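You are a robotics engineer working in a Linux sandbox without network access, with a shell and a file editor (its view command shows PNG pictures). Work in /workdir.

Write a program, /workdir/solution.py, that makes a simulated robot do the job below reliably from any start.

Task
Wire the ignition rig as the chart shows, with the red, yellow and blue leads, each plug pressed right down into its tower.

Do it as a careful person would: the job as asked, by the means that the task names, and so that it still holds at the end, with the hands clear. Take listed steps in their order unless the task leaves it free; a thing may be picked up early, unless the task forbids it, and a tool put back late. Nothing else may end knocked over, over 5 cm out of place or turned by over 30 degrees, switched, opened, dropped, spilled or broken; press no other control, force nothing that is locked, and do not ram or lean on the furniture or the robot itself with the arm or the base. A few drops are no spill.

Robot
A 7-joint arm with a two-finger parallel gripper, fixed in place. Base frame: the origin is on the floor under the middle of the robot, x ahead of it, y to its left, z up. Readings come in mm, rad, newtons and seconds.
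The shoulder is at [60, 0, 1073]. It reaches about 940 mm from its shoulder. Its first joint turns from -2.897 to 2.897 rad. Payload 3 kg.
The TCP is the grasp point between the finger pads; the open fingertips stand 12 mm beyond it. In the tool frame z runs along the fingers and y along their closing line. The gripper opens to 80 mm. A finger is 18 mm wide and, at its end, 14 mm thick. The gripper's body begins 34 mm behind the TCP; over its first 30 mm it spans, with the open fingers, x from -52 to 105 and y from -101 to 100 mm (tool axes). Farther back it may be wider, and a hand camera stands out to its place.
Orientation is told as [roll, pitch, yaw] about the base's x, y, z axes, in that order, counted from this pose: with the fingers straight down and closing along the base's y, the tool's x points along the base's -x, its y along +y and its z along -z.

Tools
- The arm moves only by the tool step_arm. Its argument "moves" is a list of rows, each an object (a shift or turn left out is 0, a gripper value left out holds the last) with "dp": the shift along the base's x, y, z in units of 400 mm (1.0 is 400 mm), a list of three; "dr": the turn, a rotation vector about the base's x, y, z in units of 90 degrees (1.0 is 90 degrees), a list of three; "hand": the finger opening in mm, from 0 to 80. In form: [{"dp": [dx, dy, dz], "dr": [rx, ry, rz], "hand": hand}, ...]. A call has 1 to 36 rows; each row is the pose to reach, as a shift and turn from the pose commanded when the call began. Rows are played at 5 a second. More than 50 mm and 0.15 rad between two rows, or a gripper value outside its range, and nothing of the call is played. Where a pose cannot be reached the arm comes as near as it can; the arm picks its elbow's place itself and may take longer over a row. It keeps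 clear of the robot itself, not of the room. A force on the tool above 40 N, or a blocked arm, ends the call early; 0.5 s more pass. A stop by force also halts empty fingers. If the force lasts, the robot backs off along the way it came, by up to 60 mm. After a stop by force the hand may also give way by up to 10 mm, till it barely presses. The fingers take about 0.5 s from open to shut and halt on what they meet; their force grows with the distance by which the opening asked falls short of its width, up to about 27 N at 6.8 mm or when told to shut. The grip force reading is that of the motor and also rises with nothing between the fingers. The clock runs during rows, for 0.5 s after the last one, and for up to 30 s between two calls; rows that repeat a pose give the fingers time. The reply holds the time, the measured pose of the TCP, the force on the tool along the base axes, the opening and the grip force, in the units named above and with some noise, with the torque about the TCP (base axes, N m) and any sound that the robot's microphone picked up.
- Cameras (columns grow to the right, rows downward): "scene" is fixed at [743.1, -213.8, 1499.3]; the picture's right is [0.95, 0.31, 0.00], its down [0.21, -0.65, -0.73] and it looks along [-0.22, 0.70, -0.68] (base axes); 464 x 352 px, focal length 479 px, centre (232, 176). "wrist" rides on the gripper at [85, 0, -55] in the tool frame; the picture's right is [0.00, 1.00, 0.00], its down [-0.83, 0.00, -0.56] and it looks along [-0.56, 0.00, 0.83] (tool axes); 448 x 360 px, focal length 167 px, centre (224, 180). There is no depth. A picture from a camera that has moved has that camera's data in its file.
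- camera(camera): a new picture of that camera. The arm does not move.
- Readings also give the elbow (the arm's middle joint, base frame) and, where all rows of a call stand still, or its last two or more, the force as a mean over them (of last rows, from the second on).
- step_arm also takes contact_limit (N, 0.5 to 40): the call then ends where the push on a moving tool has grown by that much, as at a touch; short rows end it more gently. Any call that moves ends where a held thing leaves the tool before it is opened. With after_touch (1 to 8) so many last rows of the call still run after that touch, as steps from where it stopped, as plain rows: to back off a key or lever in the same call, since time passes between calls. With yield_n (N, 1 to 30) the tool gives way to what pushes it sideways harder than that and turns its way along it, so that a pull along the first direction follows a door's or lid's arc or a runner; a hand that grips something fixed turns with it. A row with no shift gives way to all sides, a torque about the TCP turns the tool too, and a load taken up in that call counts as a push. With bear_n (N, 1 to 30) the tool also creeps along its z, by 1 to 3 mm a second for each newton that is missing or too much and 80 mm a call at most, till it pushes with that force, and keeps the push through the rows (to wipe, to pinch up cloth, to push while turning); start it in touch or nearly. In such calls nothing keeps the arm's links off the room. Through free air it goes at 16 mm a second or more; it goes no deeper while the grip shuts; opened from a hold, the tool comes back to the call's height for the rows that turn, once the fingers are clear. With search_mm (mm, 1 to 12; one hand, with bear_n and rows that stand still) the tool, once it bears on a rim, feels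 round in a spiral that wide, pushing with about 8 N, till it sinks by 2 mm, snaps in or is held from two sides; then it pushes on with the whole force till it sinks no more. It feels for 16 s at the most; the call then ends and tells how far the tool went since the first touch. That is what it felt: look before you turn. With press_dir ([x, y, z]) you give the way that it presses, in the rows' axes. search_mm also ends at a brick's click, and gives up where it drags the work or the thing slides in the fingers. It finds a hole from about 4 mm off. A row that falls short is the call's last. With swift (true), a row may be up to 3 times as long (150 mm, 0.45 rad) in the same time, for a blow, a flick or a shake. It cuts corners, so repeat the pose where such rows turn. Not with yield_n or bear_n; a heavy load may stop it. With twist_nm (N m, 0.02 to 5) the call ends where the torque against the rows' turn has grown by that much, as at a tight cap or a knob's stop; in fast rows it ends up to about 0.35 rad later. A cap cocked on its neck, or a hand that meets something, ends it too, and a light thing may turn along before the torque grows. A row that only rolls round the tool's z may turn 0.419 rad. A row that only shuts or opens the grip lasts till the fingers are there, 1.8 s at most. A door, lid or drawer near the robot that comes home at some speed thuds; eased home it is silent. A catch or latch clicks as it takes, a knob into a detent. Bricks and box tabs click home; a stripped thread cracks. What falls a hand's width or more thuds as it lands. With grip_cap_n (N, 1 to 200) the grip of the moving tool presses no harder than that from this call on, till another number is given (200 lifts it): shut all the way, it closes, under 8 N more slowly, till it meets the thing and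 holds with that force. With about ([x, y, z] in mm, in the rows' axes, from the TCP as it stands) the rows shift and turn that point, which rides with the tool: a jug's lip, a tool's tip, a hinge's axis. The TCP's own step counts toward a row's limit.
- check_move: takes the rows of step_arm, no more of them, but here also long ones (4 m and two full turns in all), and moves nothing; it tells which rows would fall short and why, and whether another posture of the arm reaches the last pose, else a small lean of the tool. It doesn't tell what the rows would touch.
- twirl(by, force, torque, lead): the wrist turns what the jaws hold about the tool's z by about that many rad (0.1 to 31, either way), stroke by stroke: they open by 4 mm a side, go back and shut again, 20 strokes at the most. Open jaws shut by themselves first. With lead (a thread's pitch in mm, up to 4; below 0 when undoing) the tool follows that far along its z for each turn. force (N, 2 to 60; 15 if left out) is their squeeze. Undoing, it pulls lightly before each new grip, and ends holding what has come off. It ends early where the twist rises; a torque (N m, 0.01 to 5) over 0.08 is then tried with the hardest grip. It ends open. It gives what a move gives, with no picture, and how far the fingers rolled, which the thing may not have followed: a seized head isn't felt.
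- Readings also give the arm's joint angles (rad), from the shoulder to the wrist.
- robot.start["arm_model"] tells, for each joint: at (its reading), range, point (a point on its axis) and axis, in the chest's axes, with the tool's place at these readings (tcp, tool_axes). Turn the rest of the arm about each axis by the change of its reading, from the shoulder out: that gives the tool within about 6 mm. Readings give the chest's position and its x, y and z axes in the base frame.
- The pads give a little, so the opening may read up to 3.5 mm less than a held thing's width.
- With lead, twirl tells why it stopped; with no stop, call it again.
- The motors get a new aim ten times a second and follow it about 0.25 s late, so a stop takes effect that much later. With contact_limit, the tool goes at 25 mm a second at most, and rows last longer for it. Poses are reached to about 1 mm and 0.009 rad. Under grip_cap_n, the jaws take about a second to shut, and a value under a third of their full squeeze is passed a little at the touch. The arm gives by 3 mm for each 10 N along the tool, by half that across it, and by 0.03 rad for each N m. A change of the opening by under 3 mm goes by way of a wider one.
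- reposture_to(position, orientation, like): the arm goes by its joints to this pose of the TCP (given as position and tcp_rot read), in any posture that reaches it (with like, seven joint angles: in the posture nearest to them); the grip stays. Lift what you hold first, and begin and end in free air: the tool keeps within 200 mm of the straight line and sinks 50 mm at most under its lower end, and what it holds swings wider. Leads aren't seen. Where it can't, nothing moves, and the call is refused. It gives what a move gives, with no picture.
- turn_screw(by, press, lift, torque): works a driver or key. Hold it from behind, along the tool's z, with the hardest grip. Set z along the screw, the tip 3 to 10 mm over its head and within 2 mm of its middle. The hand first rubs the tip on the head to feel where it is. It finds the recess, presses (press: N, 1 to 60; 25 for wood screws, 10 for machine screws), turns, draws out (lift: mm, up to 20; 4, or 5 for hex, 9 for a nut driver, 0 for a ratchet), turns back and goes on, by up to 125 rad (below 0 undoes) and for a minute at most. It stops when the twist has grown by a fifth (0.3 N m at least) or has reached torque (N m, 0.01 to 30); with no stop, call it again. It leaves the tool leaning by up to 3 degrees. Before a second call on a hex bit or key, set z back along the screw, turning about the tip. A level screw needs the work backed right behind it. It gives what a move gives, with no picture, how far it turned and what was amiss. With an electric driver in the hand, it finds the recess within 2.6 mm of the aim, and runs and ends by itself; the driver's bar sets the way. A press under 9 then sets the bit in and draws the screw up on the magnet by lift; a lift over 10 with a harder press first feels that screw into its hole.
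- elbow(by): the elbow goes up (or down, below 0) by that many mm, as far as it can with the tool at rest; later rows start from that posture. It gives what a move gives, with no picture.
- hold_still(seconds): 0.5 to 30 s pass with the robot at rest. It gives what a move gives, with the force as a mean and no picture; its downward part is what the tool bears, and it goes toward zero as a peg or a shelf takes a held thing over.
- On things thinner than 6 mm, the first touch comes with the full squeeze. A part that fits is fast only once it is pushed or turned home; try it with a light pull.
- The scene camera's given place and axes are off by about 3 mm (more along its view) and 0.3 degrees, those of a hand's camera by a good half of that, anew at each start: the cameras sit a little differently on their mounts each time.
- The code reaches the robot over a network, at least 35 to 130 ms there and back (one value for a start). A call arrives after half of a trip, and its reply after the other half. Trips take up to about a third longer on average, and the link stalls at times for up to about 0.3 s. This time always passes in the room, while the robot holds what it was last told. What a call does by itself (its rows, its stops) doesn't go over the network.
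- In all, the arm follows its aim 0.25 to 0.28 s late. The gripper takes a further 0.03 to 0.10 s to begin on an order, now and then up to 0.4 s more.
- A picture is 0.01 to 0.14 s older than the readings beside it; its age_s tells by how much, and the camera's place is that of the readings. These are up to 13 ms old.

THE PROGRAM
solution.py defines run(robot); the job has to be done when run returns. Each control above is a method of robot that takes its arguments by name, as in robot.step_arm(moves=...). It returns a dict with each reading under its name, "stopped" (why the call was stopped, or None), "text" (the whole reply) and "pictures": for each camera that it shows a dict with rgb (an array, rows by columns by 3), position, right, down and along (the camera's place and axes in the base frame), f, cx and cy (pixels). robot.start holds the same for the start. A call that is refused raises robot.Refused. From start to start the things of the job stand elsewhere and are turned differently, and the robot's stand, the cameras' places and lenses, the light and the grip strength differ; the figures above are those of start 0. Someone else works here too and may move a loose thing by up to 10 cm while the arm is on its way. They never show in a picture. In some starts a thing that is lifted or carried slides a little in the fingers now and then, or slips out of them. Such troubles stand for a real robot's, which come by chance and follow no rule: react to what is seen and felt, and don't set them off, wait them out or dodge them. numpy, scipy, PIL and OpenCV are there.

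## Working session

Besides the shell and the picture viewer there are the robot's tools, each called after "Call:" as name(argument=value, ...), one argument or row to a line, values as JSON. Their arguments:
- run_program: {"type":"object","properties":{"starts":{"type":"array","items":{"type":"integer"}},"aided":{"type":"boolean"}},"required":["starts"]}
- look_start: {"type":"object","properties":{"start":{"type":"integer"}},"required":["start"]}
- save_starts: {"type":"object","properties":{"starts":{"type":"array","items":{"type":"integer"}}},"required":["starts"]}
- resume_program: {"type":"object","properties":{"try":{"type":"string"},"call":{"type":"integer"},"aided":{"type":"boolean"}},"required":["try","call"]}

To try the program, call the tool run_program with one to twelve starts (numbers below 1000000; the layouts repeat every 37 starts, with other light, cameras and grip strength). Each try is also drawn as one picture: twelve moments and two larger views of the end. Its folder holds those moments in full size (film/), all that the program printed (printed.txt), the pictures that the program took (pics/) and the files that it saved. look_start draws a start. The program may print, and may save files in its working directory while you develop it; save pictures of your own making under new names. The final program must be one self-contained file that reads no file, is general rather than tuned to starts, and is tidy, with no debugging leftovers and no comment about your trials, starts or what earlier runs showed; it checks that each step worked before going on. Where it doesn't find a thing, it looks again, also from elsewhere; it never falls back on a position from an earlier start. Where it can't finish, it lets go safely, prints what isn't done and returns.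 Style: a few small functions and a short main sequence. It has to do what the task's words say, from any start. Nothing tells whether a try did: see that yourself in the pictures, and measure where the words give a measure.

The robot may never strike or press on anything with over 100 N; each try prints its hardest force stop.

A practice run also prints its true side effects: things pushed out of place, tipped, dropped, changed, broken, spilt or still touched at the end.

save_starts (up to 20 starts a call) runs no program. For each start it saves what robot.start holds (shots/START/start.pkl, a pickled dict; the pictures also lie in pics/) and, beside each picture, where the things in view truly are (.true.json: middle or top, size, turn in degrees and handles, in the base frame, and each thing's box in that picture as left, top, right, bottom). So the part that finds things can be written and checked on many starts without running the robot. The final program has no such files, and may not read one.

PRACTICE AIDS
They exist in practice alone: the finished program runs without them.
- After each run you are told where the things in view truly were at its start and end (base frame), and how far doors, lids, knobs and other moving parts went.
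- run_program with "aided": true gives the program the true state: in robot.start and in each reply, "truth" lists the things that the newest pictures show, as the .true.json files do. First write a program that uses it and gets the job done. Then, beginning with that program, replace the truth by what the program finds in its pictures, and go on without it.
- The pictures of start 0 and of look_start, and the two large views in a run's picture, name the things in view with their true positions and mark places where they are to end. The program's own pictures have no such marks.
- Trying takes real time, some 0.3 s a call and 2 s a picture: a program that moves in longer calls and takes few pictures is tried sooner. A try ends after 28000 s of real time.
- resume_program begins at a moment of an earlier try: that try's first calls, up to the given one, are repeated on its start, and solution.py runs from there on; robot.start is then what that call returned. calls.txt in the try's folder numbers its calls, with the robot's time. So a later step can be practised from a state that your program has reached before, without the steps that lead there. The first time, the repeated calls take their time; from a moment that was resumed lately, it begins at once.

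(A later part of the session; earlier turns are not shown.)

```bash
cd /workdir; cat src/e_world.py
```

```text
# ---------------------------------------------------------------- the workplace

CAMERA = np.array([85., 0, -55])
WORK_AREA = (-490, -300), (490, 175)


def finger_points(opening):
    finger = np.vstack([grid([-9, 0, 9], opening / 2 + np.array([0, 7, 14 + max(0, -4 - z) * .4]), [z])
                        for z in (12, 4, -4, -13, -22)])
    return np.vstack([finger, finger * (1, -1, 1)])


# Points on the hand and the wrist (tool frame), with some room to spare.
HAND_POINTS = np.vstack([grid([-23, -8, 8, 23], np.linspace(-102, 102, 18), [-31]),
                         grid([-30, 30], np.linspace(-105, 105, 15), [-46, -62, -78, -95]),
                         grid([-40, -56], [-20, 0, 20], [-38, -62, -86]),
                         grid([55, 80, 95, 110], [-16, 16], [-84]), grid([78, 94, 110], [-16, 0, 16], [-46, -62]),
                         grid([-30, 45], [-92], [-105, -145]),
                         *[ring(60, 12, z) for z in (-125, -180, -240)]])

# A plug in a tower; it is final once it is right down and its cable is out of the way.
Seated = namedtuple('Seated', 'colour plug final')


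class World:
    """What is known of the rig, the chart and the leads."""

    def __init__(self, rig):
        self.rig, self.chart, self.gains, self.wiring = rig, None, None, None
        self.leads = {colour: np.zeros((0, 3)) for colour in COLOURS}
        self.seated, self.unpressed, self.parked = {}, set(), []
        self.failed_picks = deque(maxlen=8)
        self.chance = np.random.default_rng(0)

    def without(self, plug):
        """The same world with this plug taken out of its holder."""
        world = copy.copy(self)
        world.seated = {name: other for name, other in self.seated.items() if span(other.plug[:3, 3], plug[:3, 3]) > 10}
        world.parked = [other for other in self.parked if span(other[:3, 3], plug[:3, 3]) > 10]
        return world

    def open_towers(self, towers):
        return [t for t in towers if t not in self.seated or t in self.unpressed or not self.seated[t].final]

    def local(self, points):
        return apply(np.linalg.inv(self.rig), points)

    def socket(self, holder, outlet=0):
        """The pose of a plug pressed into a tower or a block, its outlet turned so in the rig's frame."""
        return self.rig @ pose(HOLDERS[holder], turn('z', outlet))

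    def outlet(self, plug):
        return bearing(plug[:3, 0] @ self.rig[:3, :3])

    def is_stuck_in(self, plug):
        """Whether the plug's pin is in a tower or in a holder block."""
        return self.clearance(apply(plug, (0, 0, -7))) < -1.5

    def solids(self):
        """The rig's solids, and those of the plugs that stand in it with the stiff ends of their cables."""
        plugs = [(*self.local(apply(plug, (x, 0, 0)))[:2], r, r, r, self.local(apply(plug, (x, 0, top)))[2])
                 for plug in [seated.plug for seated in self.seated.values()] + self.parked
                 for x, r, top in ((0, 8, BOOT_LENGTH), (12, 5, OUTLET_HEIGHT + 5), (21, 3, OUTLET_HEIGHT + 3))]
        return np.vstack([SOLIDS, np.reshape(plugs, (-1, 6))]).astype(np.float32)

    def clearance(self, points):
        """Distance from points to the nearest rigid thing."""
        local = self.local(points).astype(np.float32)
        least = local[..., 2] - BENCH
        for solid in self.solids():
            least = np.minimum(least, solid_gap(local, solid))
        if self.chart is not None:
            beyond = abs(apply(np.linalg.inv(self.chart), points) - (0, 148, -100)) - (210, 150, 100)
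            least = np.minimum(least, np.linalg.norm(np.maximum(beyond, 0), axis=-1) - 8)
        return least

    def room(self, tools, points):
        """The least clearance of these points of the tool, for each pose."""
        return self.clearance(apply(tools, points)).min(-1)

    def free_for_hand(self, tools, spare):
        """Whether the open hand keeps that far from everything, leads included."""
        return ((self.room(tools, np.vstack([HAND_POINTS, finger_points(80)])) > spare)
                & ~np.any(crowding(tools, 80, self.lead_points(), spare - 8), 0))

    def lead_points(self, but=None):
        return np.vstack([points for colour, points in self.leads.items() if colour != but])

    def trace_leads(self, views, target, reach, witnesses=3):
        """Renews the leads' points within reach of the target; gives them with their depths, by colour."""
        middle = self.local(target)[:2]
        low, high = np.maximum(middle - reach, WORK_AREA[0]), np.minimum(middle + reach, WORK_AREA[1])
        points = grid(np.arange(low[0], high[0], 3.5), np.arange(low[1], high[1], 3.5), np.arange(BENCH + 3, 100, 3.5))
        carved = carve(views, apply(self.rig, points).astype(np.float32), witnesses)
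        for colour, (points, depths) in carved.items():
            free = self.clearance(points) > 1
            carved[colour] = points[free], depths[free]
            elsewhere = abs(self.local(self.leads[colour])[:, :2] - middle).max(1) > reach
            self.leads[colour] = np.vstack([self.leads[colour][elsewhere], points[free & (depths > .5)]])
        return carved


def crowding(tools, opening, points, spare=0):
    """How many of the points lie in the way of the fingers, and of the hand, coming in along the tool's z."""
    stride = len(points) // 1200 + 1
    x, y, z = np.moveaxis(apply(np.linalg.inv(tools).astype(np.float32), points[::stride].astype(np.float32)), -1, 0)
    y, z = abs(y) - spare, z - spare
    fingers = (abs(x) < 10 + spare) & (y < opening / 2 + 15) & (z < 13) & (z > -34)
    hand = ((abs(x) < 22 + spare) & (y < 101) & (z < -33)) | ((abs(x - 27) < 80 + spare) & (y < 18) & (z < -42))
    return stride * fingers.sum(-1), stride * hand.sum(-1)


def way_over(world, start, goal):
    """Corners of a way for the empty hand, over whatever stands between two poses."""
    low = min(start[2, 3], goal[2, 3])
    for height in np.arange(low, max(low, world.rig[2, 3] + 150) + 30, 30):
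        corners = at_height(start, height), at_height(goal, height)
        if world.free_for_hand(np.array(between(*corners, 20)), 20).all():
            break
    return [*corners, goal]


def travel(arm, world, goal, hand=80):
    up, over, _ = way_over(world, arm.aim, goal)
    if not (arm.move(up) and arm.move(over, over, goal, goal, goal, hand=hand)):
        raise Trouble('the hand met something on its way')


def withdraw(arm, world):
    """Takes the open hand high up before the rig, and unwinds the arm there if it has drifted."""
    place = apply(world.rig, (0, -130, 240))
    travel(arm, world, within_reach(pose(place, turn('z', bearing(place - SHOULDER) + 30) @ DOWN)))
    note('joints', np.round(arm.reading['joint angles'], 1))  #DBG
    if abs(arm.reading['joint angles'][2]) > .5:
        arm.unwind()
        note('unwound', np.round(arm.reading['joint angles'], 1))  #DBG


def viewpoints(world, target, count, nearest, lowest, slant=30):
    """Tool poses from which the hand camera sees the target from well spread directions."""
    yaw, lean, distance = grid(np.arange(-96, 193, 24), [0, 15, 30], nearest + np.arange(0, 180, 20)).T
    axes = turn('z', bearing(target - SHOULDER)) @ turn('y', -lean) @ turn('z', yaw) @ DOWN
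    sight = axes @ turn('y', -slant)[:, 2]
    tools = pose(target - sight * distance[:, None] - axes @ CAMERA, axes)
    usable = (strain(tools) < .6) & (world.local(tools[:, :3, 3])[:, 2] > lowest) & world.free_for_hand(tools, 22)
    blocked = world.clearance(target - sight[:, None] * np.arange(25, 150, 8)[:, None]).min(1) < 8
    merit = np.where(usable, -.2 * distance - .3 * lean - 60 * blocked - .03 * abs(yaw - 30), -np.inf)
    chosen, apart = [], np.full(len(tools), 55.)
    while len(chosen) < count and np.isfinite(merit).any():
        best = (merit + apart).argmax()
        chosen.append(tools[best])
        apart = np.minimum(apart, np.degrees(np.arccos(np.minimum(sight @ sight[best], 1))))
        merit[apart < 8] = -np.inf
    return chosen


def look_at(arm, world, target, *arguments):
    """Pictures of the target from its viewpoints, visited in one sweep of the wrist."""
    tools = sorted(viewpoints(world, target, *arguments), key=wrist_yaw)
    if tools and abs(wrist_yaw(tools[-1]) - wrist_yaw(arm.aim)) < abs(wrist_yaw(tools[0]) - wrist_yaw(arm.aim)):
        tools.reverse()
    pictures = []
    for tool in tools:
        travel(arm, world, tool)
        pictures.append(arm.picture())
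    return pictures


def survey(arm, world, target, count, nearest, lowest):
    return [View(p, world.rig, world.gains) for p in look_at(arm, world, target, count, nearest, lowest)]


def sightings(arm):
    """Pictures that seem to show the rig, with its (x, y, z, yaw); the arm swings aside for more of them."""
    high = lift(80) @ arm.aim
    for swing in (0, 35, -35, 70, -70):
        if swing:
            arm.move(high, pose(axes=turn('z', swing)) @ high, contact_limit=8)
        for take in (lambda: arm.robot.camera(camera='scene')['pictures']['scene'], arm.picture):
            picture = take()
            guess, likeness = rig_roughly(picture)
            note('sighting', guess, round(likeness, 2))  #DBG
            if likeness > .55:
                yield picture, guess


def find_rig(arm):
    """Finds the rig, the chart and roughly the leads, and calibrates the hand camera on the sockets."""
    for first, guess in sightings(arm):
        world, far = World(rig_frames(guess)), [first]
        for x in sorted((-170, 170), key=lambda x: span(apply(world.rig, (x, 0, 0)), arm.aim[:3, 3])):
            far += look_at(arm, world, apply(world.rig, (x, -20, BOARD)), 1, 330, 170, 22)
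        guess = rig_closer(far, guess)
        world.rig = rig_frames(guess)
        world.chart = chart_frames(world.rig, find_chart(far, world.rig))
        close = look_at(arm, world, world.rig[:3, 3], 4, 135, 55, 18)
        guess, shift, contrast = rig_exactly(close, guess) if close else (guess, 0, 0)
        note('rig', guess.round(1), shift.round(1), round(contrast, 2))  #DBG
        if contrast > .4:
            world.rig, arm.camera_shift = rig_frames(guess), shift
            world.gains = white_balance(far[1:] + close, world.rig)
            views = [View(shifted(p, shift), world.rig, world.gains) for p in far[1:] + close]
            world.trace_leads(views, world.rig[:3, 3], 500, 2)
            world.wiring = read_chart(arm, world, views + [View(first, world.rig, world.gains)])
            return world
        withdraw(arm, world)
    raise Trouble('the rig was not found')


def read_chart(arm, world, views):
    """By colour, the two towers on which the chart draws that lead's plugs."""
    patches = np.array(CHART_PLUGS)[:, None] + grid(np.arange(-12, 13, 3), [-6, 0, 6], [0])
    for x in (0, -100, 100, None):
        shown = np.max([[sample(view.cover[colour], *project(view.picture, apply(world.chart, patches))[:2]).mean(1)
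                         for colour in COLOURS] for view in views], 0)
        note('chart', shown.round(1).tolist())  #DBG
        wiring = {colour: [tower for tower, share in zip(TOWERS, shares) if share > .25]
                  for colour, shares in zip(COLOURS, shown * (shown == shown.max(0)))}
        if all(len(towers) == 2 for towers in wiring.values()):
            return wiring
        if x is not None:
            views = views + survey(arm, world, apply(world.chart, (x, 185, 0)), 2, 260, 150)
    raise Trouble('the chart could not be read')
```

```bash
cd /workdir; cat src/f_plan.py
```

```text
# ---------------------------------------------------------------- choosing a grip

PICK_OPENING, RELEASE_OPENING = 27, 23
APPROACH = 45


def good_grips(first_spin, leans):
    """Tool poses (plug frame) that hold the boot well and keep off the outlet, and what speaks against each."""
    spins = first_spin + np.arange(0, 360, 15)
    height, spin, lean, back = grid([5, 7, 9, 12, 17, 22, 26], spins, leans, [0, 4, 7, 9]).T
    grips = lift(height) @ pose(axes=turn('z', spin) @ turn('y', lean) @ DOWN) @ lift(-back)
    x, _, z = apply(np.linalg.inv(grips), grid([0], [0], np.arange(BOOT_LENGTH))).T
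    held = ((abs(x) < 9) & (abs(z - 1) < 10)).sum(0)
    outlet = np.vstack([ring(r, 12, s) for s, r in ((9, 6), (13, 6), (17, 6), (23, 4), (30, 4))])
    x, y, z = apply(np.linalg.inv(grips), outlet[:, ::-1] + (0, 0, OUTLET_HEIGHT)).T
    pinched = ((abs(x) < 10) & (abs(y) > 8) & (z < 13)).any(0)
    beside = ((abs(x) < 12) & (abs(y) > 6.5) & (z < 15)).any(0)
    cost = (.25 * (20 - held) + (lean / 45) ** 2 + 1.5 * beside + .035 * back ** 2 + .06 * abs(height - 20)
            + .5 * (1 - np.cos(np.radians(spin))) + 2 * (z.min(0) < -24))
    usable = (held >= 13) & ~pinched
    return grips[usable], cost[usable]


def shortfall(room, wanted, least):
    """A cost that rises from 0 at the wanted room to 4 at the least that will do."""
    return np.where(room < least, np.inf, 4 * np.clip((wanted - room) / (wanted - least), 0, 1) ** 2)


def pose_costs(world, tools, opening, cables, weight):
    """What speaks against poses of the tool: too little room, or cables in the way."""
    fingers, hand = crowding(tools, opening, cables)
    return (shortfall(world.room(tools, finger_points(opening)), 4, .3) + weight * (fingers + .4 * hand)
            + shortfall(world.room(tools, HAND_POINTS), 10, 2))


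def reach_costs(tools):
    lean = np.degrees(np.arccos(np.clip(-tools[..., 2, 2], -1, 1)))
    return shortfall(-strain(tools), 0, -1) + (lean / 50) ** 2


def alike(tools, other):
    """Whether poses lie within 25 mm and 25 degrees of another."""
    return ((np.linalg.norm(tools[..., :3, 3] - other[:3, 3], axis=-1) < 25)
            & ((tools[..., :3, :3] * other[:3, :3]).sum((-1, -2)) > 1 + 2 * np.cos(np.radians(25))))


def picks(world, plug, leans=range(-60, 106, 15)):
    """Ways to pick up a plug: grips, the tool's poses and their costs."""
    lying = abs(plug[2, 2]) < .7
    grips, cost = good_grips((bearing(plug[2]) + 7.5) % 15 - 7.5 if lying else 0, leans)
    index, roll = grid(np.arange(len(grips)), [0] if world.is_stuck_in(plug) else [0, -10, 10]).T
    grips, cost = grips[index.astype(int)], cost[index.astype(int)]
    tools = plug @ grips @ pose(axes=turn('x', roll))
    cost += .3 * abs(roll) + reach_costs(tools) + sum(8 * alike(tools, failed) for failed in world.failed_picks)
    cables = apply(np.linalg.inv(plug), world.lead_points())
    own = np.linalg.norm(cables - np.clip(cables, 0, (0, 0, BOOT_LENGTH)), axis=1) < 13
    own |= np.linalg.norm(cables - (14, 0, OUTLET_HEIGHT), axis=1) < 9
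    cables = apply(plug, cables[~own & (np.linalg.norm(cables, axis=1) < 180)])
    usable = np.isfinite(cost) & (tools[:, 2, 2] < -.45)
    cost[usable] += pose_costs(world, tools[usable], PICK_OPENING, cables, .4)
    usable &= np.isfinite(cost)
    usable[usable] = world.room(tools[usable], finger_points(16)) > -.5
    return grips[usable], tools[usable], cost[usable]


# ---------------------------------------------------------------- choosing what to do

# A plug that is to go from the board, a block or a tower (source) to a holder. The cable runs towards
# end (rig frame); with hang, the lead is first lifted till it hangs, and its other plug is landed there.
Job = namedtuple('Job', 'surcharge colour plug source holder end hang')
Plan = namedtuple('Plan', 'cost job grip pick socket')


def cable_gap(world, tower, outlets):
    """How near a cable that leaves a tower in these directions comes to the towers still empty."""
    free = [HOLDERS[name] - HOLDERS[tower] for name in TOWERS if name != tower and name not in world.seated]
    cable = (turn('z', outlets) @ (1, 0, 0))[..., None, None, :] * np.arange(15, 80, 5)[:, None, None]
    return span(cable, np.reshape(free, (-1, 3))).min((-1, -2), initial=np.inf)


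def hindrance(world, colour, tower, outlets):
    """How much such a cable will be in the way of the plugs still to come; it is not to cross the row."""
    gap = cable_gap(world, tower, outlets)
    for name, other in world.seated.items():
        if name != tower and other.colour == colour and other.final:
            gap = np.where((wrap(outlets) * world.outlet(other.plug) < 0) & np.isfinite(gap), 0, gap)
    return 4 * shortfall(gap, 31, 19)


def tower_costs(world, job, outlets, turns):
    """The cable should leave sideways, on the side where it lies, and not be twisted on the way.

    At an outer tower a hindering cable can be put right afterwards.
    """
    start, goal = world.local(middle_of(job.plug)), HOLDERS[job.holder]
    side = 1 if job.end[1] > -25 else -1
    far = job.end + (0, 60 * side, 0)
    wanted = 90 * side + np.clip(wrap(bearing(far - goal) - 90 * side), -25, 25)
    cost = (wrap(outlets - wanted) / 55) ** 2 + 6 * (wrap(outlets) * side < 0)
    cost += hindrance(world, job.colour, job.holder, outlets)
    if not job.source and 'distributor' not in job.holder:
        cost = np.minimum(cost, 9)
    lead = world.local(np.vstack([world.leads[job.colour], apply(job.plug, (20, 0, OUTLET_HEIGHT))]))
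    near = bearing(lead[np.linalg.norm(lead - start, axis=1) < 70].mean(0) - start)
    bend = wrap(outlets - turns - near) + wrap(near - bearing(far - start))
    swing = wrap(bearing(far - goal) - bearing(far - start))
    return cost + (np.maximum(abs(bend + turns - swing) - 90, 0) / 80) ** 2


def block_costs(world, job, outlets, turns):
    """The lead should keep its shape, turning as a whole about its other end."""
    if job.hang is not None:
        return (wrap(outlets - job.hang) / 30) ** 2
    swing = wrap(bearing(job.end - HOLDERS[job.holder]) - bearing(job.end - world.local(middle_of(job.plug))))
    return ((turns - swing) / 45) ** 2


def plans(world, job):
    """Distinct ways to do a job, about the best first."""
    world = world.without(job.plug)
    grips, tools, pick_costs = picks(world, job.plug)
    if not len(grips):
        return
    outlets = np.arange(0, 360, 10.)
    sockets = world.socket(job.holder, outlets)
    places = (sockets @ grips[:, None]).reshape(-1, 4, 4)
    turns = wrist_yaw(places).reshape(len(grips), -1) - wrist_yaw(tools)[:, None]
    cost = pick_costs[:, None] + (tower_costs if job.holder in TOWERS else block_costs)(world, job, outlets, turns)
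    cost += shortfall(world.room(sockets, grid([12, 20, 28], [0], [OUTLET_HEIGHT])), 9, 4)
    cost = job.surcharge + cost.ravel() + reach_costs(places)
    order = np.argsort(cost)[:np.isfinite(cost).sum()]
    cables = world.lead_points(but=job.colour)
    cables = cables[(np.linalg.norm(cables - sockets[0, :3, 3], axis=1) < 180) & (cables[:, 2] > sockets[0, 2, 3] - 30)]
    given = []
    for part in np.split(order, range(1500, len(order), 1500))[:8]:
        total = cost[part] + pose_costs(world, lift(6) @ places[part], RELEASE_OPENING, cables, .04)
        total += shortfall(world.room(places[part], HAND_POINTS), 6, 0)
        total += 2 * (world.room(places[part], finger_points(16)) < .5)
        for k in np.argsort(total)[:np.isfinite(total).sum()]:
            i, j = divmod(part[k], len(outlets))
            if not any(alike(tools[i], pick) and alike(places[part[k]], place) for pick, place in given):
                given.append((tools[i], places[part[k]]))
                yield Plan(total[k], job, grips[i], tools[i], sockets[j])


def free_spot(world, colour, near, anchor):
    """A place on the board (rig frame) with little around it, near a given one and not too far from the anchor."""
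    spots = grid(np.arange(-290, 291, 15), np.arange(-150, -70, 15), [BOARD + 15])
    others = world.local(world.lead_points(but=colour))
    things = np.vstack([others[others[:, 2] < -40], *BLOCKS.values(), grid(np.arange(-160, 161, 20), [-60], [BOARD])])
    room = np.minimum(cdist(spots[:, :2], things[:, :2]).min(1), 90) + world.chance.uniform(0, 15, len(spots))
    return spots[(room - .35 * span(spots, near) - 2 * np.maximum(span(spots, anchor) - 200, 0)).argmax()]


def usable_blocks(world, colour):
    """The free blocks from which a lead reaches both its towers, and what speaks against each."""
    others = world.local(world.lead_points(but=colour))
    for block in BLOCKS:
        reach = max(span(HOLDERS[block], HOLDERS[tower]) for tower in world.wiring[colour])
        if reach < 285 and (np.linalg.norm(others - HOLDERS[block] - (0, 0, 15), axis=1) < 20).sum() < 15:
            yield block, (max(reach - 215, 0) / 30) ** 2 + 2 * (abs(HOLDERS[block][0]) < 100)


def parking_jobs(world, job):
    """Ways to stand a plug in a block while the lead's other plug stays where it is."""
    start = world.local(middle_of(job.plug))
    for block, cost in usable_blocks(world, job.colour):
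        goal = HOLDERS[block]
        swing = wrap(bearing(job.end - goal) - bearing(job.end - start))
        cost += ((span(goal, job.end) - span(start, job.end)) / 50) ** 2 + (swing / 70) ** 2 + (span(start, goal) / 120) ** 2
        if 45 < span(goal, job.end) < 270 and cost < 15:
            yield job._replace(surcharge=job.surcharge + cost, holder=block)


def hanging_jobs(world, job):
    """Ways to lift a lead by one plug, land the other on free board, and stand the first in a block."""
    bend = world.outlet(job.plug) - bearing(job.end - world.local(middle_of(job.plug)))
    for block, cost in usable_blocks(world, job.colour):
        goal = HOLDERS[block]
        spot = free_spot(world, job.colour, (np.sign(goal[0]) * 240, -115, 0) + world.chance.uniform(-30, 30, 3), goal)
        outlet = bearing(spot - goal) + bend + world.chance.uniform(-60, 60)
        cost += abs(spot[0] - np.mean([TOWERS[tower] for tower in world.wiring[job.colour]])) / 40
        yield job._replace(surcharge=job.surcharge + cost, holder=block, end=spot, hang=outlet)


def jobs(world, colour, loose, patience):
    """What could be done next for a lead.

    A loose plug topples when the other is lifted, so one of them is first parked in a block. The tower
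    farther from that block comes first, as the lead then keeps its shape. A plug that lies too flat for
    the crowded distributor is stood upright in the lead's outer tower on its way there.
    """
    inner, outer = towers = sorted(world.wiring[colour], key=lambda tower: 'distributor' not in tower)
    ends = [(None, plug) for plug in loose] + [(t, world.seated[t].plug) for t in towers if t in world.seated]
    for source, plug in ends:
        held_in, other = next((end for end in ends if end[1] is not plug), (None, None))
        lead = np.vstack([world.leads[colour], plug[:3, 3]])
        end = farthest(lead, plug[:3, 3]) if other is None else apply(other, (80 * bool(held_in), 0, 0))
        job = Job(0, colour, plug, source, inner, world.local(end), None)
        stuck = bool(source) or world.is_stuck_in(plug)
        if held_in:
            if not source or not world.seated[source].final:
                yield job._replace(holder=outer if held_in == inner else inner)
            if held_in == outer and not stuck:
                yield from parking_jobs(world, job._replace(surcharge=4))
        elif other is None or not world.is_stuck_in(other):
            yield from hanging_jobs(world, job._replace(surcharge=patience + 10 * (source == inner)))
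            if not stuck:
                yield from parking_jobs(world, job)
                yield job._replace(surcharge=20, holder=outer)
            if source != inner and not (stuck and not source):
                yield job._replace(surcharge=16)
        elif not source:
            for surcharge, tower in zip((8, 0), sorted(towers, key=lambda tower: span(HOLDERS[tower], job.end))):
                yield job._replace(surcharge=surcharge, holder=tower)
        elif source != inner or not world.seated[source].final:
            yield job


def straight_pieces(points, end):
    """Where a lead's points run in a thin line: middle, direction and the length of lead from there to its end."""
    points = np.vstack([end, points[::len(points) // 1500 + 1]])
    gaps = cdist(points, points)
    lengths = dijkstra(np.where(gaps < 8, gaps, 3 * gaps - 16), indices=0)
    for k in range(0, len(points), len(points) // 150 + 1):
        piece = points[gaps[k] < 15]
        if len(piece) > 7 and 30 < lengths[k] < 260:
            spread, axes = np.linalg.eigh(np.cov(piece.T))
            if spread[2] > 35 and spread[1] < .3 * spread[2]:
                yield piece.mean(0), axes[:, 2], lengths[k]


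def cable_picks(world, colour, end):
    """Poses of the tool that take hold of a lead's cable not far from one end, and their costs."""
    cables, found, costs = world.lead_points(), [np.zeros((0, 4, 4))], [[]]
    side, skew, lean, roll, back = grid([0, 180], [0, -20, 20, -38, 38], range(-40, 41, 20), [0, -15, 15], [0, 6, 10.5]).T
    for middle, along, length in straight_pieces(world.leads[colour], end):
        axes = turn('z', bearing(along) + side + skew) @ turn('y', lean) @ turn('x', roll) @ DOWN
        tools = pose(middle, axes) @ lift(-back)
        others = cables[np.linalg.norm(np.cross(cables - middle, along), axis=1) > 7]
        cost = (pose_costs(world, tools, PICK_OPENING, others, .2) + reach_costs(tools) + (skew / 22) ** 2
                + .1 * (back + abs(roll) + length) + 8 * (tools[:, :3, 2] @ along) ** 2
                + sum(8 * alike(tools, failed) for failed in world.failed_picks))
        best = np.argsort(cost)[:30]
        found.append(tools[best])
        costs.append(cost[best] + world.chance.uniform(0, 3))
    return np.concatenate(found), np.concatenate(costs)


def layings(world, colour, tools, costs, plug, anchor):
    """Distinct pairs of one of these holds on a lead's end and a pose that takes it over free board, the best first.

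    The plug is turned as upright as the hand allows, and the lead swings about its anchor (rig frame).
    """
    outer = max((TOWERS[tower] for tower in world.wiring[colour]), key=abs)
    spot = free_spot(world, colour, (outer + world.chance.uniform(-150, 150), -140, 0), anchor)
    swing = wrap(bearing(anchor - spot) - bearing(anchor - world.local(plug[:3, 3]))) + world.chance.uniform(-50, 50)
    yaw, lean, roll = grid(range(0, 360, 15), range(-45, 46, 15), [0, -15, 15]).T
    goals = pose(apply(world.rig, spot + (0, 0, 25)), turn('z', yaw) @ turn('y', lean) @ turn('x', roll) @ DOWN)
    best = np.argsort(costs)[:min(np.isfinite(costs).sum(), 1500)]
    tools, held = tools[best], np.linalg.inv(tools[best]) @ plug
    total = (costs[best, None] + reach_costs(goals) + shortfall(world.room(goals, HAND_POINTS), 10, 2)
             - 10 * held[:, :3, 2] @ goals[:, 2, :3].T + 8 * (held[:, :3, 0] @ goals[:, 2, :3].T) ** 2
             + ((wrist_yaw(goals) - wrist_yaw(tools)[:, None] - swing) / 50) ** 2)
    given = []
    for i in np.argsort(total.min(1)):
        if np.isfinite(total[i].min()) and not any(alike(tools[i], other) for other in given):
            given.append(tools[i])
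            goal = goals[total[i].argmin()]
            centred = pose(np.clip(goal[:3, :3] @ -held[i, :3, 3], -50, 50) * (1, 1, 0)) @ goal
            yield tools[i], centred if world.room(centred, HAND_POINTS) > 2 else goal
```

```bash
cd /workdir; cat src/g_act.py src/h_main.py src/x_debug.py
```

```text
# ---------------------------------------------------------------- handling a plug

HANGING_HEIGHT, LANDING_HEIGHT = 360, 150


def load_points(grip):
    """Points on the fingers and on the plug that they hold (tool frame)."""
    return np.vstack([finger_points(16), apply(np.linalg.inv(grip), PLUG_POINTS)])


def is_clear(world, load, corners):
    poses = np.array([tool for ends in zip(corners, corners[1:]) for tool in between(*ends, 10)])
    return world.room(poses, HAND_POINTS).min() > 12 and world.room(poses, load).min() > 8


def raised(world, load, tools, lowest):
    """The poses, raised until the hand can carry its load between them."""
    for height in lowest + np.arange(0, 250, 10):
        corners = [at_height(tool, height) for tool in tools]
        if is_clear(world, load, corners):
            break
    return corners


def lowered(world, load, tool):
    """The pose, lowered until the hand or its load nearly touches."""
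    tools = lift(-np.arange(0, 400, 2)) @ tool
    return tools[max(np.argmax(world.room(tools, np.vstack([HAND_POINTS, load])) < 3) - 1, 0)]


def carry_way(world, plan):
    """Corners of the way from the pick to above the holder; a tower is come at from the cable's side."""
    place, job = plan.socket @ plan.grip, plan.job
    start, lowest = world.local(plan.pick[:3, 3]), place[2, 3] + PIN_LENGTH + 12
    if job.hang is not None:
        x, y, _ = world.local(np.vstack([world.leads[job.colour], plan.pick[:3, 3]])).mean(0)
        airy = [within_reach(pose(apply(world.rig, point), tool[:3, :3])) for point, tool in (
            ((x, np.clip(y, -130, start[1]), HANGING_HEIGHT), plan.pick),
            ((*job.end[:2], HANGING_HEIGHT), place), ((*job.end[:2], LANDING_HEIGHT), place))]
        return [lift(50) @ plan.pick, *airy, lift(100) @ place, at_height(place, lowest)]
    lane = world.rig[:3, 1] * np.sign(world.outlet(plan.socket)) * np.clip(abs(start[1]), 25, 50)
    corners = [plan.pick, pose(lane) @ place, place] if job.holder in TOWERS else [plan.pick, place]
    return raised(world, load_points(plan.grip), corners, max(lowest, plan.pick[2, 3] + 22))


def reachable(arm, world, plan):
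    way = carry_way(world.without(plan.job.plug), plan)
    return (is_clear(world.without(plan.job.plug), load_points(plan.grip), way)
            and arm.reaches(*way_over(world, arm.aim, plan.pick @ lift(-APPROACH)), plan.pick, *way, plan.socket @ plan.grip))


def let_go(arm, opening=PICK_OPENING):
    arm.set_fingers(opening)
    arm.move(arm.aim @ lift(-APPROACH), step=8)


def holds_boot(arm):
    return 13 < arm.reading['gripper_width'] < 18


def approach(arm, world, pick, opening):
    world.failed_picks.append(pick)
    travel(arm, world, pick @ lift(-APPROACH), opening)
    if not arm.is_at(pick @ lift(-APPROACH)):
        raise Trouble('the arm fell short of the lead')


def grasp(arm, pick):
    """Goes on from the approach to the pick and shuts the fingers."""
    arm.move(pick @ lift(-25), step=10, contact_limit=8)
    arm.move(pick, step=5, contact_limit=8)
    if not arm.is_at(pick):
        note('touch', (np.linalg.inv(pick) @ arm.tool)[:3, 3].round(1))  #DBG
        let_go(arm)
        raise Trouble('the fingers met something beside the lead')
    arm.set_fingers(0)
    note('shut', arm.reading['gripper_width'], (np.linalg.inv(pick) @ arm.tool)[:3, 3].round(1))  #DBG


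def pick_up(arm, world, plan):
    """Grips the plug and lifts it a little; gives the tool's pose in the plug's frame."""
    job = plan.job
    approach(arm, world, plan.pick, PICK_OPENING)
    pixels = Silhouettes([View(arm.picture(), world.rig, world.gains)], job.colour, middle_of(job.plug))
    note('pre', job.colour, job.plug, round(pixels.agreement(job.plug), 2))  #DBG
    if pixels.agreement(job.plug) < .65:
        raise Trouble('the plug is not where it was seen')
    grasp(arm, plan.pick)
    grip = plan.grip @ pose((np.linalg.inv(plan.pick) @ arm.tool)[:3, 3] * (1, 0, 1))
    if holds_boot(arm):
        lifted = arm.move(lift(22) @ arm.aim, step=4, contact_limit=28 if world.is_stuck_in(job.plug) else 10)
        world.seated, world.parked = world.without(job.plug).seated, world.without(job.plug).parked
        arm.has_heard('pop')
        if lifted and holds_boot(arm):
            return grip
    let_go(arm)
    raise Trouble('the plug did not come with the fingers')


def laying_way(world, colour, start, goal, plug):
    """Corners of a way that takes a held end of a lead over the rig and the other leads, down to the board."""
    grip = np.linalg.inv(plug) @ start
    dangle = min(span(start[:3, 3], middle_of(plug), 3) + 25, 120)
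    others = np.vstack([world.lead_points(but=colour), apply(world.rig, (0, 0, BENCH))])
    beneath = cdist(others[:, :2], np.linspace(start[:2, 3], goal[:2, 3])).min(1) < 40
    lowest = others[beneath, 2].max(initial=start[2, 3] + 30 - dangle) + dangle
    load = np.vstack([finger_points(16), ring(dangle / 2, 8, dangle / 2), (0, 0, dangle)])
    corners = raised(world, load, [start, goal], lowest)
    return [*corners, lowered(world, load_points(grip) if dangle < 100 else finger_points(16), corners[-1])]


def put_down(arm, world, way):
    """Carries what the fingers hold along a way, or as far as it comes, and lets go low down."""
    if not (way and arm.move(*way, step=15, contact_limit=12)):
        arm.move(lowered(world, finger_points(PICK_OPENING), arm.aim), step=15, contact_limit=4)
    let_go(arm)


def lay_down(arm, world, job, grip):
    """Puts the held plug on a free place of the board."""
    plug, way = arm.aim @ np.linalg.inv(grip), []
    if not holds_boot(arm):
        return let_go(arm)
    for start, goal in layings(world, job.colour, arm.aim[None], np.zeros(1), plug, job.end):
        way = laying_way(world, job.colour, start, goal, plug)
    put_down(arm, world, way)


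def is_in_hole(arm):
    """Whether the held plug meets a wall to both sides."""
    middle = arm.aim
    free = [arm.move(middle @ pose((0, side, 0)), step=1.5, contact_limit=4) for side in (4.5, -4.5)]
    note('wiggle', free)  #DBG
    arm.move(middle, step=3)
    return not any(free)


def insert(arm, socket, grip):
    """Feels the held plug into a holder and presses; gives how far it then stands above its seat."""
    above = lift(PIN_LENGTH + 8) @ socket
    tip = apply(np.linalg.inv(grip), (0, 0, -PIN_LENGTH))
    arm.move(above @ grip, step=8, contact_limit=8)
    start = pose(apply(above @ grip, tip) - apply(arm.tool, tip)) @ arm.aim
    arm.picture()  #DBG
    keep('hand', dict(plug=arm.tool @ np.linalg.inv(grip), tool=arm.tool, opening=arm.reading['gripper_width']))  #DBG
    note('hold', _D['colour'], arm.tool @ np.linalg.inv(grip), arm.reading['gripper_width'])  #DBG
    arm.has_heard('snap')

    def state(what):  #DBG
        note(what, (np.linalg.inv(socket) @ arm.tool @ np.linalg.inv(grip))[:3, 3].round(1), np.round(arm.reading['wrist_force']))  #DBG

    arm.move(start, lift(-PIN_LENGTH - 10) @ start, step=3, contact_limit=5)
    state('touch')  #DBG
    arm.play([arm.aim] * 6, bear_n=22, search_mm=6, press_dir=[0, 0, -1])
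    state('search')  #DBG
    return apply(arm.tool, tip)[2] + PIN_LENGTH - socket[2, 3]


def press_down(arm, world, tower):
    """Presses on a tower's plug with the shut fingers, and notes whether it stands right down."""
    top = world.socket(tower)[:3, 3] + (0, 0, BOOT_LENGTH + 12)
    tools = pose(top, turn('z', bearing(top - SHOULDER) + np.arange(-60, 151, 15)) @ DOWN)
    tool = tools[np.argmax(np.minimum(world.room(tools, HAND_POINTS), 30) - reach_costs(tools)
                           - .02 * abs(wrist_yaw(tools) - wrist_yaw(arm.aim)))]
    travel(arm, world, lift(30) @ tool, 0)
    if not arm.is_at(lift(30) @ tool):
        raise Trouble('the arm fell short of the plug')
    touched = not arm.move(lift(-5) @ tool, step=3, contact_limit=6)
    if touched:
        arm.play([arm.aim] * 10, bear_n=24, press_dir=[0, 0, -1])
    height = arm.tool[2, 3] - top[2]
    note('thumb', tower, touched, round(height, 1), np.round(arm.reading['wrist_force']))  #DBG
    arm.move(lift(50) @ tool, step=10)
    world.unpressed.discard(tower)
    if not touched:
        del world.seated[tower]
    elif abs(height) > 2:
        world.seated[tower] = world.seated[tower]._replace(final=False)


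def transfer(arm, world, plan):
    """Takes a plug to its holder and presses it in."""
    job = plan.job
    _D['colour'] = job.colour  #DBG
    grip = pick_up(arm, world, plan)
    carried = arm.move(*carry_way(world, plan), step=15, contact_limit=8) and holds_boot(arm)
    height = insert(arm, plan.socket, grip) if carried else np.inf
    snapped = carried and arm.has_heard('snap')
    if not snapped and (height > PIN_LENGTH - 4 or not is_in_hole(arm)):
        lay_down(arm, world, job, grip)
        raise Trouble('the plug did not go in' if carried else 'the lead caught on something or slipped out')
    let_go(arm, RELEASE_OPENING)
    world.failed_picks.pop()
    world.leads[job.colour] = np.linspace(apply(plan.socket, (30, 0, OUTLET_HEIGHT)), apply(world.rig, job.end), 100)
    if job.holder in TOWERS:
        tidy = np.isfinite(hindrance(world, job.colour, job.holder, world.outlet(plan.socket)))
        world.seated[job.holder] = Seated(job.colour, plan.socket, bool(tidy))
        if not snapped:
            world.unpressed.add(job.holder)
            press_down(arm, world, job.holder)


def pull_clear(arm, world, colour, end, anchor):
    """Takes a badly placed end of a lead by its plug or its cable to free board; false if there is no way."""
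    views = survey(arm, world, middle_of(end), 5, 190, -30)
    world.trace_leads(views, middle_of(end), 150)
    pixels, rest = Silhouettes(views, colour, middle_of(end)), world.without(end)
    plug = fit_plug(pixels, [end])
    holds = [cable_picks(rest, colour, middle_of(end))]
    if pixels.agreement(plug) > .85:
        end = plug
        holds.append(picks(rest, plug, range(-180, 180, 15))[1:])
    for pick, goal in islice(layings(rest, colour, *map(np.concatenate, zip(*holds)), end, anchor), 15):
        way = laying_way(rest, colour, pick, goal, end)
        if arm.reaches(*way_over(world, arm.aim, pick @ lift(-APPROACH)), pick, *way):
            note('clear', colour, describe_laying(world, end, pick, way))  #DBG
            approach(arm, world, pick, PICK_OPENING)
            grasp(arm, pick)
            if not 1 < arm.reading['gripper_width'] < 22:
                let_go(arm)
                raise Trouble('the lead is not between the fingers')
            put_down(arm, rest, way)
            world.leads[colour] = np.linspace(way[-1][:3, 3], apply(world.rig, anchor), 100)
            return True
    return False


# ---------------------------------------------------------------- the job

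STEPS_IN_A_ROW, STEPS_PER_LEAD = 15, 40


def places_to_look(world, colour):
    """The middle of where the lead was last seen, its two ends, and then all over the board."""
    for part in range(3):
        lead = world.local(world.leads[colour])
        if len(lead):
            middle = np.percentile(lead, (10, 90), axis=0).mean(0)
            yield (middle, farthest(lead, middle), farthest(lead, farthest(lead, middle)))[part][:2], 210 if part else 260
    yield from ((place, 260) for place in ((-250, 0), (0, -130), (250, 0), (0, 80)))


def locate(arm, world, colour):
    """The loose plugs of a lead and the views that show them; notes plugs found standing in its towers."""
    wanted = sum(tower not in world.seated for tower in world.wiring[colour])
    plugs, views, world.parked = [], [], []
    for look, (place, distance) in enumerate(places_to_look(world, colour)):
        target = apply(world.rig, (*place + world.chance.uniform(-20, 20, 2), BOARD + 20))
        views += (seen := survey(arm, world, target, 4, distance, 100))
        points, depths = world.trace_leads(seen, target, 250)[colour]
        new = (world.clearance(points) > 6) & np.all([span(points, middle_of(p), 3) > 22 for p in plugs], 0)
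        plugs += find_plugs(seen, colour, points[new], depths[new], wanted - len(plugs))
        if len(plugs) == wanted or (look >= 2 and len(world.leads[colour]) > 150):
            break
    for tower in world.wiring[colour]:
        for plug in [p for p in plugs if span(p[:3, 3], world.socket(tower)[:3, 3], 3) < 9 and p[2, 2] > .9]:
            world.seated[tower] = Seated(colour, plug, False)
            plugs = [p for p in plugs if p is not plug]
    world.parked = [plug for plug in plugs if world.is_stuck_in(plug) and plug[2, 2] > .9]
    return plugs, views


def carry_out(arm, world, best, views):
    """Measures the plug of a plan from near by and does its job; false if the arm finds no way."""
    job = best.job
    target = middle_of(job.plug)
    nearest = sorted(views, key=lambda view: span(view.picture['position'], target, 3))[:4]
    pixels = Silhouettes(nearest + survey(arm, world, target, 3, 150, -60), job.colour, target)
    plug = fit_plug(pixels, [job.plug])
    note('close', job.colour, plug, pixels.overlaps(plug).round(2))  #DBG
    if pixels.agreement(plug) < .8:
        raise Trouble('the plug is not where it was seen')
    for plan in islice(plans(world, job._replace(plug=plug)), 20):
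        if plan.cost < best.cost + 15 and reachable(arm, world, plan):
            note('plan', describe(world, plan))  #DBG
            transfer(arm, world, plan)
            return True
    return False


def free_an_end(arm, world, colour, loose):
    """Moves one of a lead's ends that are not yet in a tower to free board; false if there is no way."""
    held = [world.seated[tower].plug for tower in world.wiring[colour] if tower in world.seated]
    ends = sorted(loose, key=lambda plug: world.is_stuck_in(plug) + 1.3 * world.chance.random()) + held
    while len(ends) < 2 and len(world.leads[colour]):
        ends.insert(0, pose(farthest(world.leads[colour], (ends + [world.rig])[0][:3, 3]) - (0, 0, BOOT_LENGTH / 2)))
    return len(held) < 2 == len(ends) and pull_clear(arm, world, colour, ends[0], world.local(middle_of(ends[1])))


def advance(arm, world, colour, step):
    """Does the most promising job for a lead; the longer it has taken, the more variously it is tried."""
    loose, views = locate(arm, world, colour)
    keep('state', dict(world=world.__dict__, loose=loose, colour=colour))  #DBG
    patience, last_resort = (28, 42) + world.chance.uniform(0, 2 * step, 2)
    options = [plan for job in jobs(world, colour, loose, patience) for plan in islice(plans(world, job), 1)]
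    note('options', [plan.job.holder.replace('distributor ', 'd').replace('tester ', 't').replace('block ', 'b') + ('H' if plan.job.hang else '') + f':{plan.cost:.0f}' for plan in sorted(options, key=lambda p: p.cost)[:5]], round(last_resort), len(loose))  #DBG
    for plan in sorted(options + [None], key=lambda plan: plan.cost if plan else last_resort):
        if carry_out(arm, world, plan, views) if plan else free_an_end(arm, world, colour, loose):
            return
    raise Trouble(f'the {colour} lead can not be taken')


def inspect(arm, world):
    """Looks how the seated plugs stand, and presses on those that may have come up."""
    views = survey(arm, world, world.rig[:3, 3], 4, 200, 90)
    world.trace_leads(views, world.rig[:3, 3], 170)
    if arm.has_heard('pop'):
        world.unpressed.update(world.seated)
    for tower, (colour, plug, final) in list(world.seated.items()):
        pixels = Silhouettes(views, colour, middle_of(plug))
        seen = fit_plug(pixels, [plug])
        note('inspect', colour, seen, round(pixels.agreement(seen), 2), (middle_of(seen) - middle_of(plug)).round(1))  #DBG
        if pixels.agreement(seen) > .8 and span(middle_of(seen), middle_of(plug), 3) < 3.5:
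            final = final and cable_gap(world, tower, world.outlet(seen)) > 17
            world.seated[tower] = Seated(colour, world.socket(tower, world.outlet(seen)), final)
        else:
            world.unpressed.add(tower)
    for tower in world.unpressed.intersection(world.seated):
        press_down(arm, world, tower)


def wire(arm, world):
    """Works on the leads in turn till all plugs are in or it is no use."""
    steps = dict.fromkeys(COLOURS, 0)
    for _ in range(STEPS_PER_LEAD * len(COLOURS) + 10):
        try:
            withdraw(arm, world)
            if world.seated:
                inspect(arm, world)
            left = [c for c in COLOURS if world.open_towers(world.wiring[c]) and steps[c] < STEPS_PER_LEAD]
            if not left:
                return
            if _D['clock'] > 4000:  #DBG
                return  #DBG
            colour = min(left, key=lambda c: steps[c] // STEPS_IN_A_ROW)
            steps[colour] += 1
            advance(arm, world, colour, steps[colour] - 1)
        except Trouble as trouble:
            note('TROUBLE', trouble)  #DBG
            print(f'Trying again: {trouble}.')


def run(robot):
    robot = watched(robot)  #DBG
    arm = Arm(robot)
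    try:
        world = find_rig(arm)
        wire(arm, world)
        for tower in world.open_towers(TOWERS):
            print(f'Not done: the plug for {tower} is not seated.')
        withdraw(arm, world)
    except Trouble as trouble:
        print(f'Not done: {trouble}.')
    finish(world)  #DBG


import pickle, time, copy
_D = dict(truth=[], n=0, log=[], kept=[], clock=0, t0=time.time())
np.set_printoptions(suppress=True, linewidth=200)


def _cmp(colour, plug):
    T = [t for t in _D['truth'] if t['name'] == colour + ' plug']
    c = apply(plug, (4.5, 0, 10))
    tilt = round(np.degrees(np.arccos(np.clip(plug[2, 2], -1, 1))))
    if not T:
        return f"at {apply(np.linalg.inv(_D['rig']), c).round()} tilt {tilt}"
    t = min(T, key=lambda t: np.linalg.norm(c - t['centre']))
    return f"at {apply(np.linalg.inv(_D['rig']), c).round()} out {bearing(plug[:3, 0] @ _D['rig'][:3, :3]):.0f} axis {bearing(plug[:3, 2] @ _D['rig'][:3, :3]):.0f} err {(c - t['centre']).round(1)} yaw{wrap(bearing(plug[:3, 0]) - t['yaw']):+.0f} tilt {tilt}/{t['tilt']}"


def note(*a):
    a = list(a)
    if a[0] == 'rig':
        _D['rig'] = rig_frames(a[1])
    if len(a) > 2 and isinstance(a[2], np.ndarray) and a[2].shape == (4, 4):
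        a[2] = _cmp(a[1], a[2])
    with open('log.txt', 'a') as f:
        print(_D['n'], *a, file=f)


def keep(kind, data):
    if 'world' in data:
        data['world'] = dict(data['world'], seated={k: tuple(v) for k, v in data['world']['seated'].items()})
    with open('kept.pkl', 'ab') as f:
        pickle.dump((kind, _D['n'], data, _D['truth']), f)


def describe(world, plan):
    g = plan.grip
    lean = lambda t: round(np.degrees(np.arccos(np.clip(-t[2, 2], -1, 1))))
    return (f"{plan.job.colour} {plan.job.source}->{plan.job.holder} end {plan.job.end[:2].round()}{' HANG' if plan.job.hang else ''} cost {plan.cost:.1f} from {world.local(middle_of(plan.job.plug)).round()} tcp {g[:3, 3].round()} spin {bearing(g[:3, 1]) - 90:.0f} "
            f"lean {lean(g)} picklean {lean(plan.pick)} outlet {wrap(bearing(plan.socket[:3, 0]) - bearing(world.rig[:3, 0])):.0f} "
            f"turn {wrist_yaw(plan.socket @ g) - wrist_yaw(plan.pick):.0f}")


def describe_laying(world, plug, pick, way):
    tilt = lambda p: round(np.degrees(np.arccos(np.clip(p[2, 2], -1, 1))))
    laid = way[-1] @ np.linalg.inv(pick) @ plug
    at = lambda p: tuple(int(x) for x in world.local(p).round())
    return (f"{at(middle_of(plug))} held {span(pick[:3, 3], middle_of(plug), 3):.0f} off -> {at(middle_of(laid))} over {at(way[1][:3, 3])[2]} "
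            f"tilt {tilt(plug)}->{tilt(laid)} lean {180 - tilt(pick)}->{180 - tilt(way[-1])} turn {wrist_yaw(way[-1]) - wrist_yaw(pick):.0f}")


def finish(world):
    print('seated', len(world.seated), 'clock', _D['clock'], 'calls', _D['n'], 'real', round(time.time() - _D['t0']))


def watched(robot):
    class Watched:
        start = robot.start
        Refused = robot.Refused

        def __getattr__(self, name):
            def call(**k):
                _D['n'] += 1
                r = getattr(robot, name)(**k)
                if name == 'camera':
                    _D['truth'] = r.get('truth', [])
                _D['clock'] = r.get('clock', _D['clock'])
                if name == 'step_arm' and (r['stopped'] or 'heard' in r['text'] or 'short' in r['text']):
                    note('   !', str(r['stopped']).split('; the commanded')[0].replace('the force on the tool changed by as much as was asked', 'limit')[8:], [l for l in r['text'].splitlines() if 'heard' in l or 'short' in l], np.round(r['wrist_force']))
                return r
            return call
    return Watched()
```

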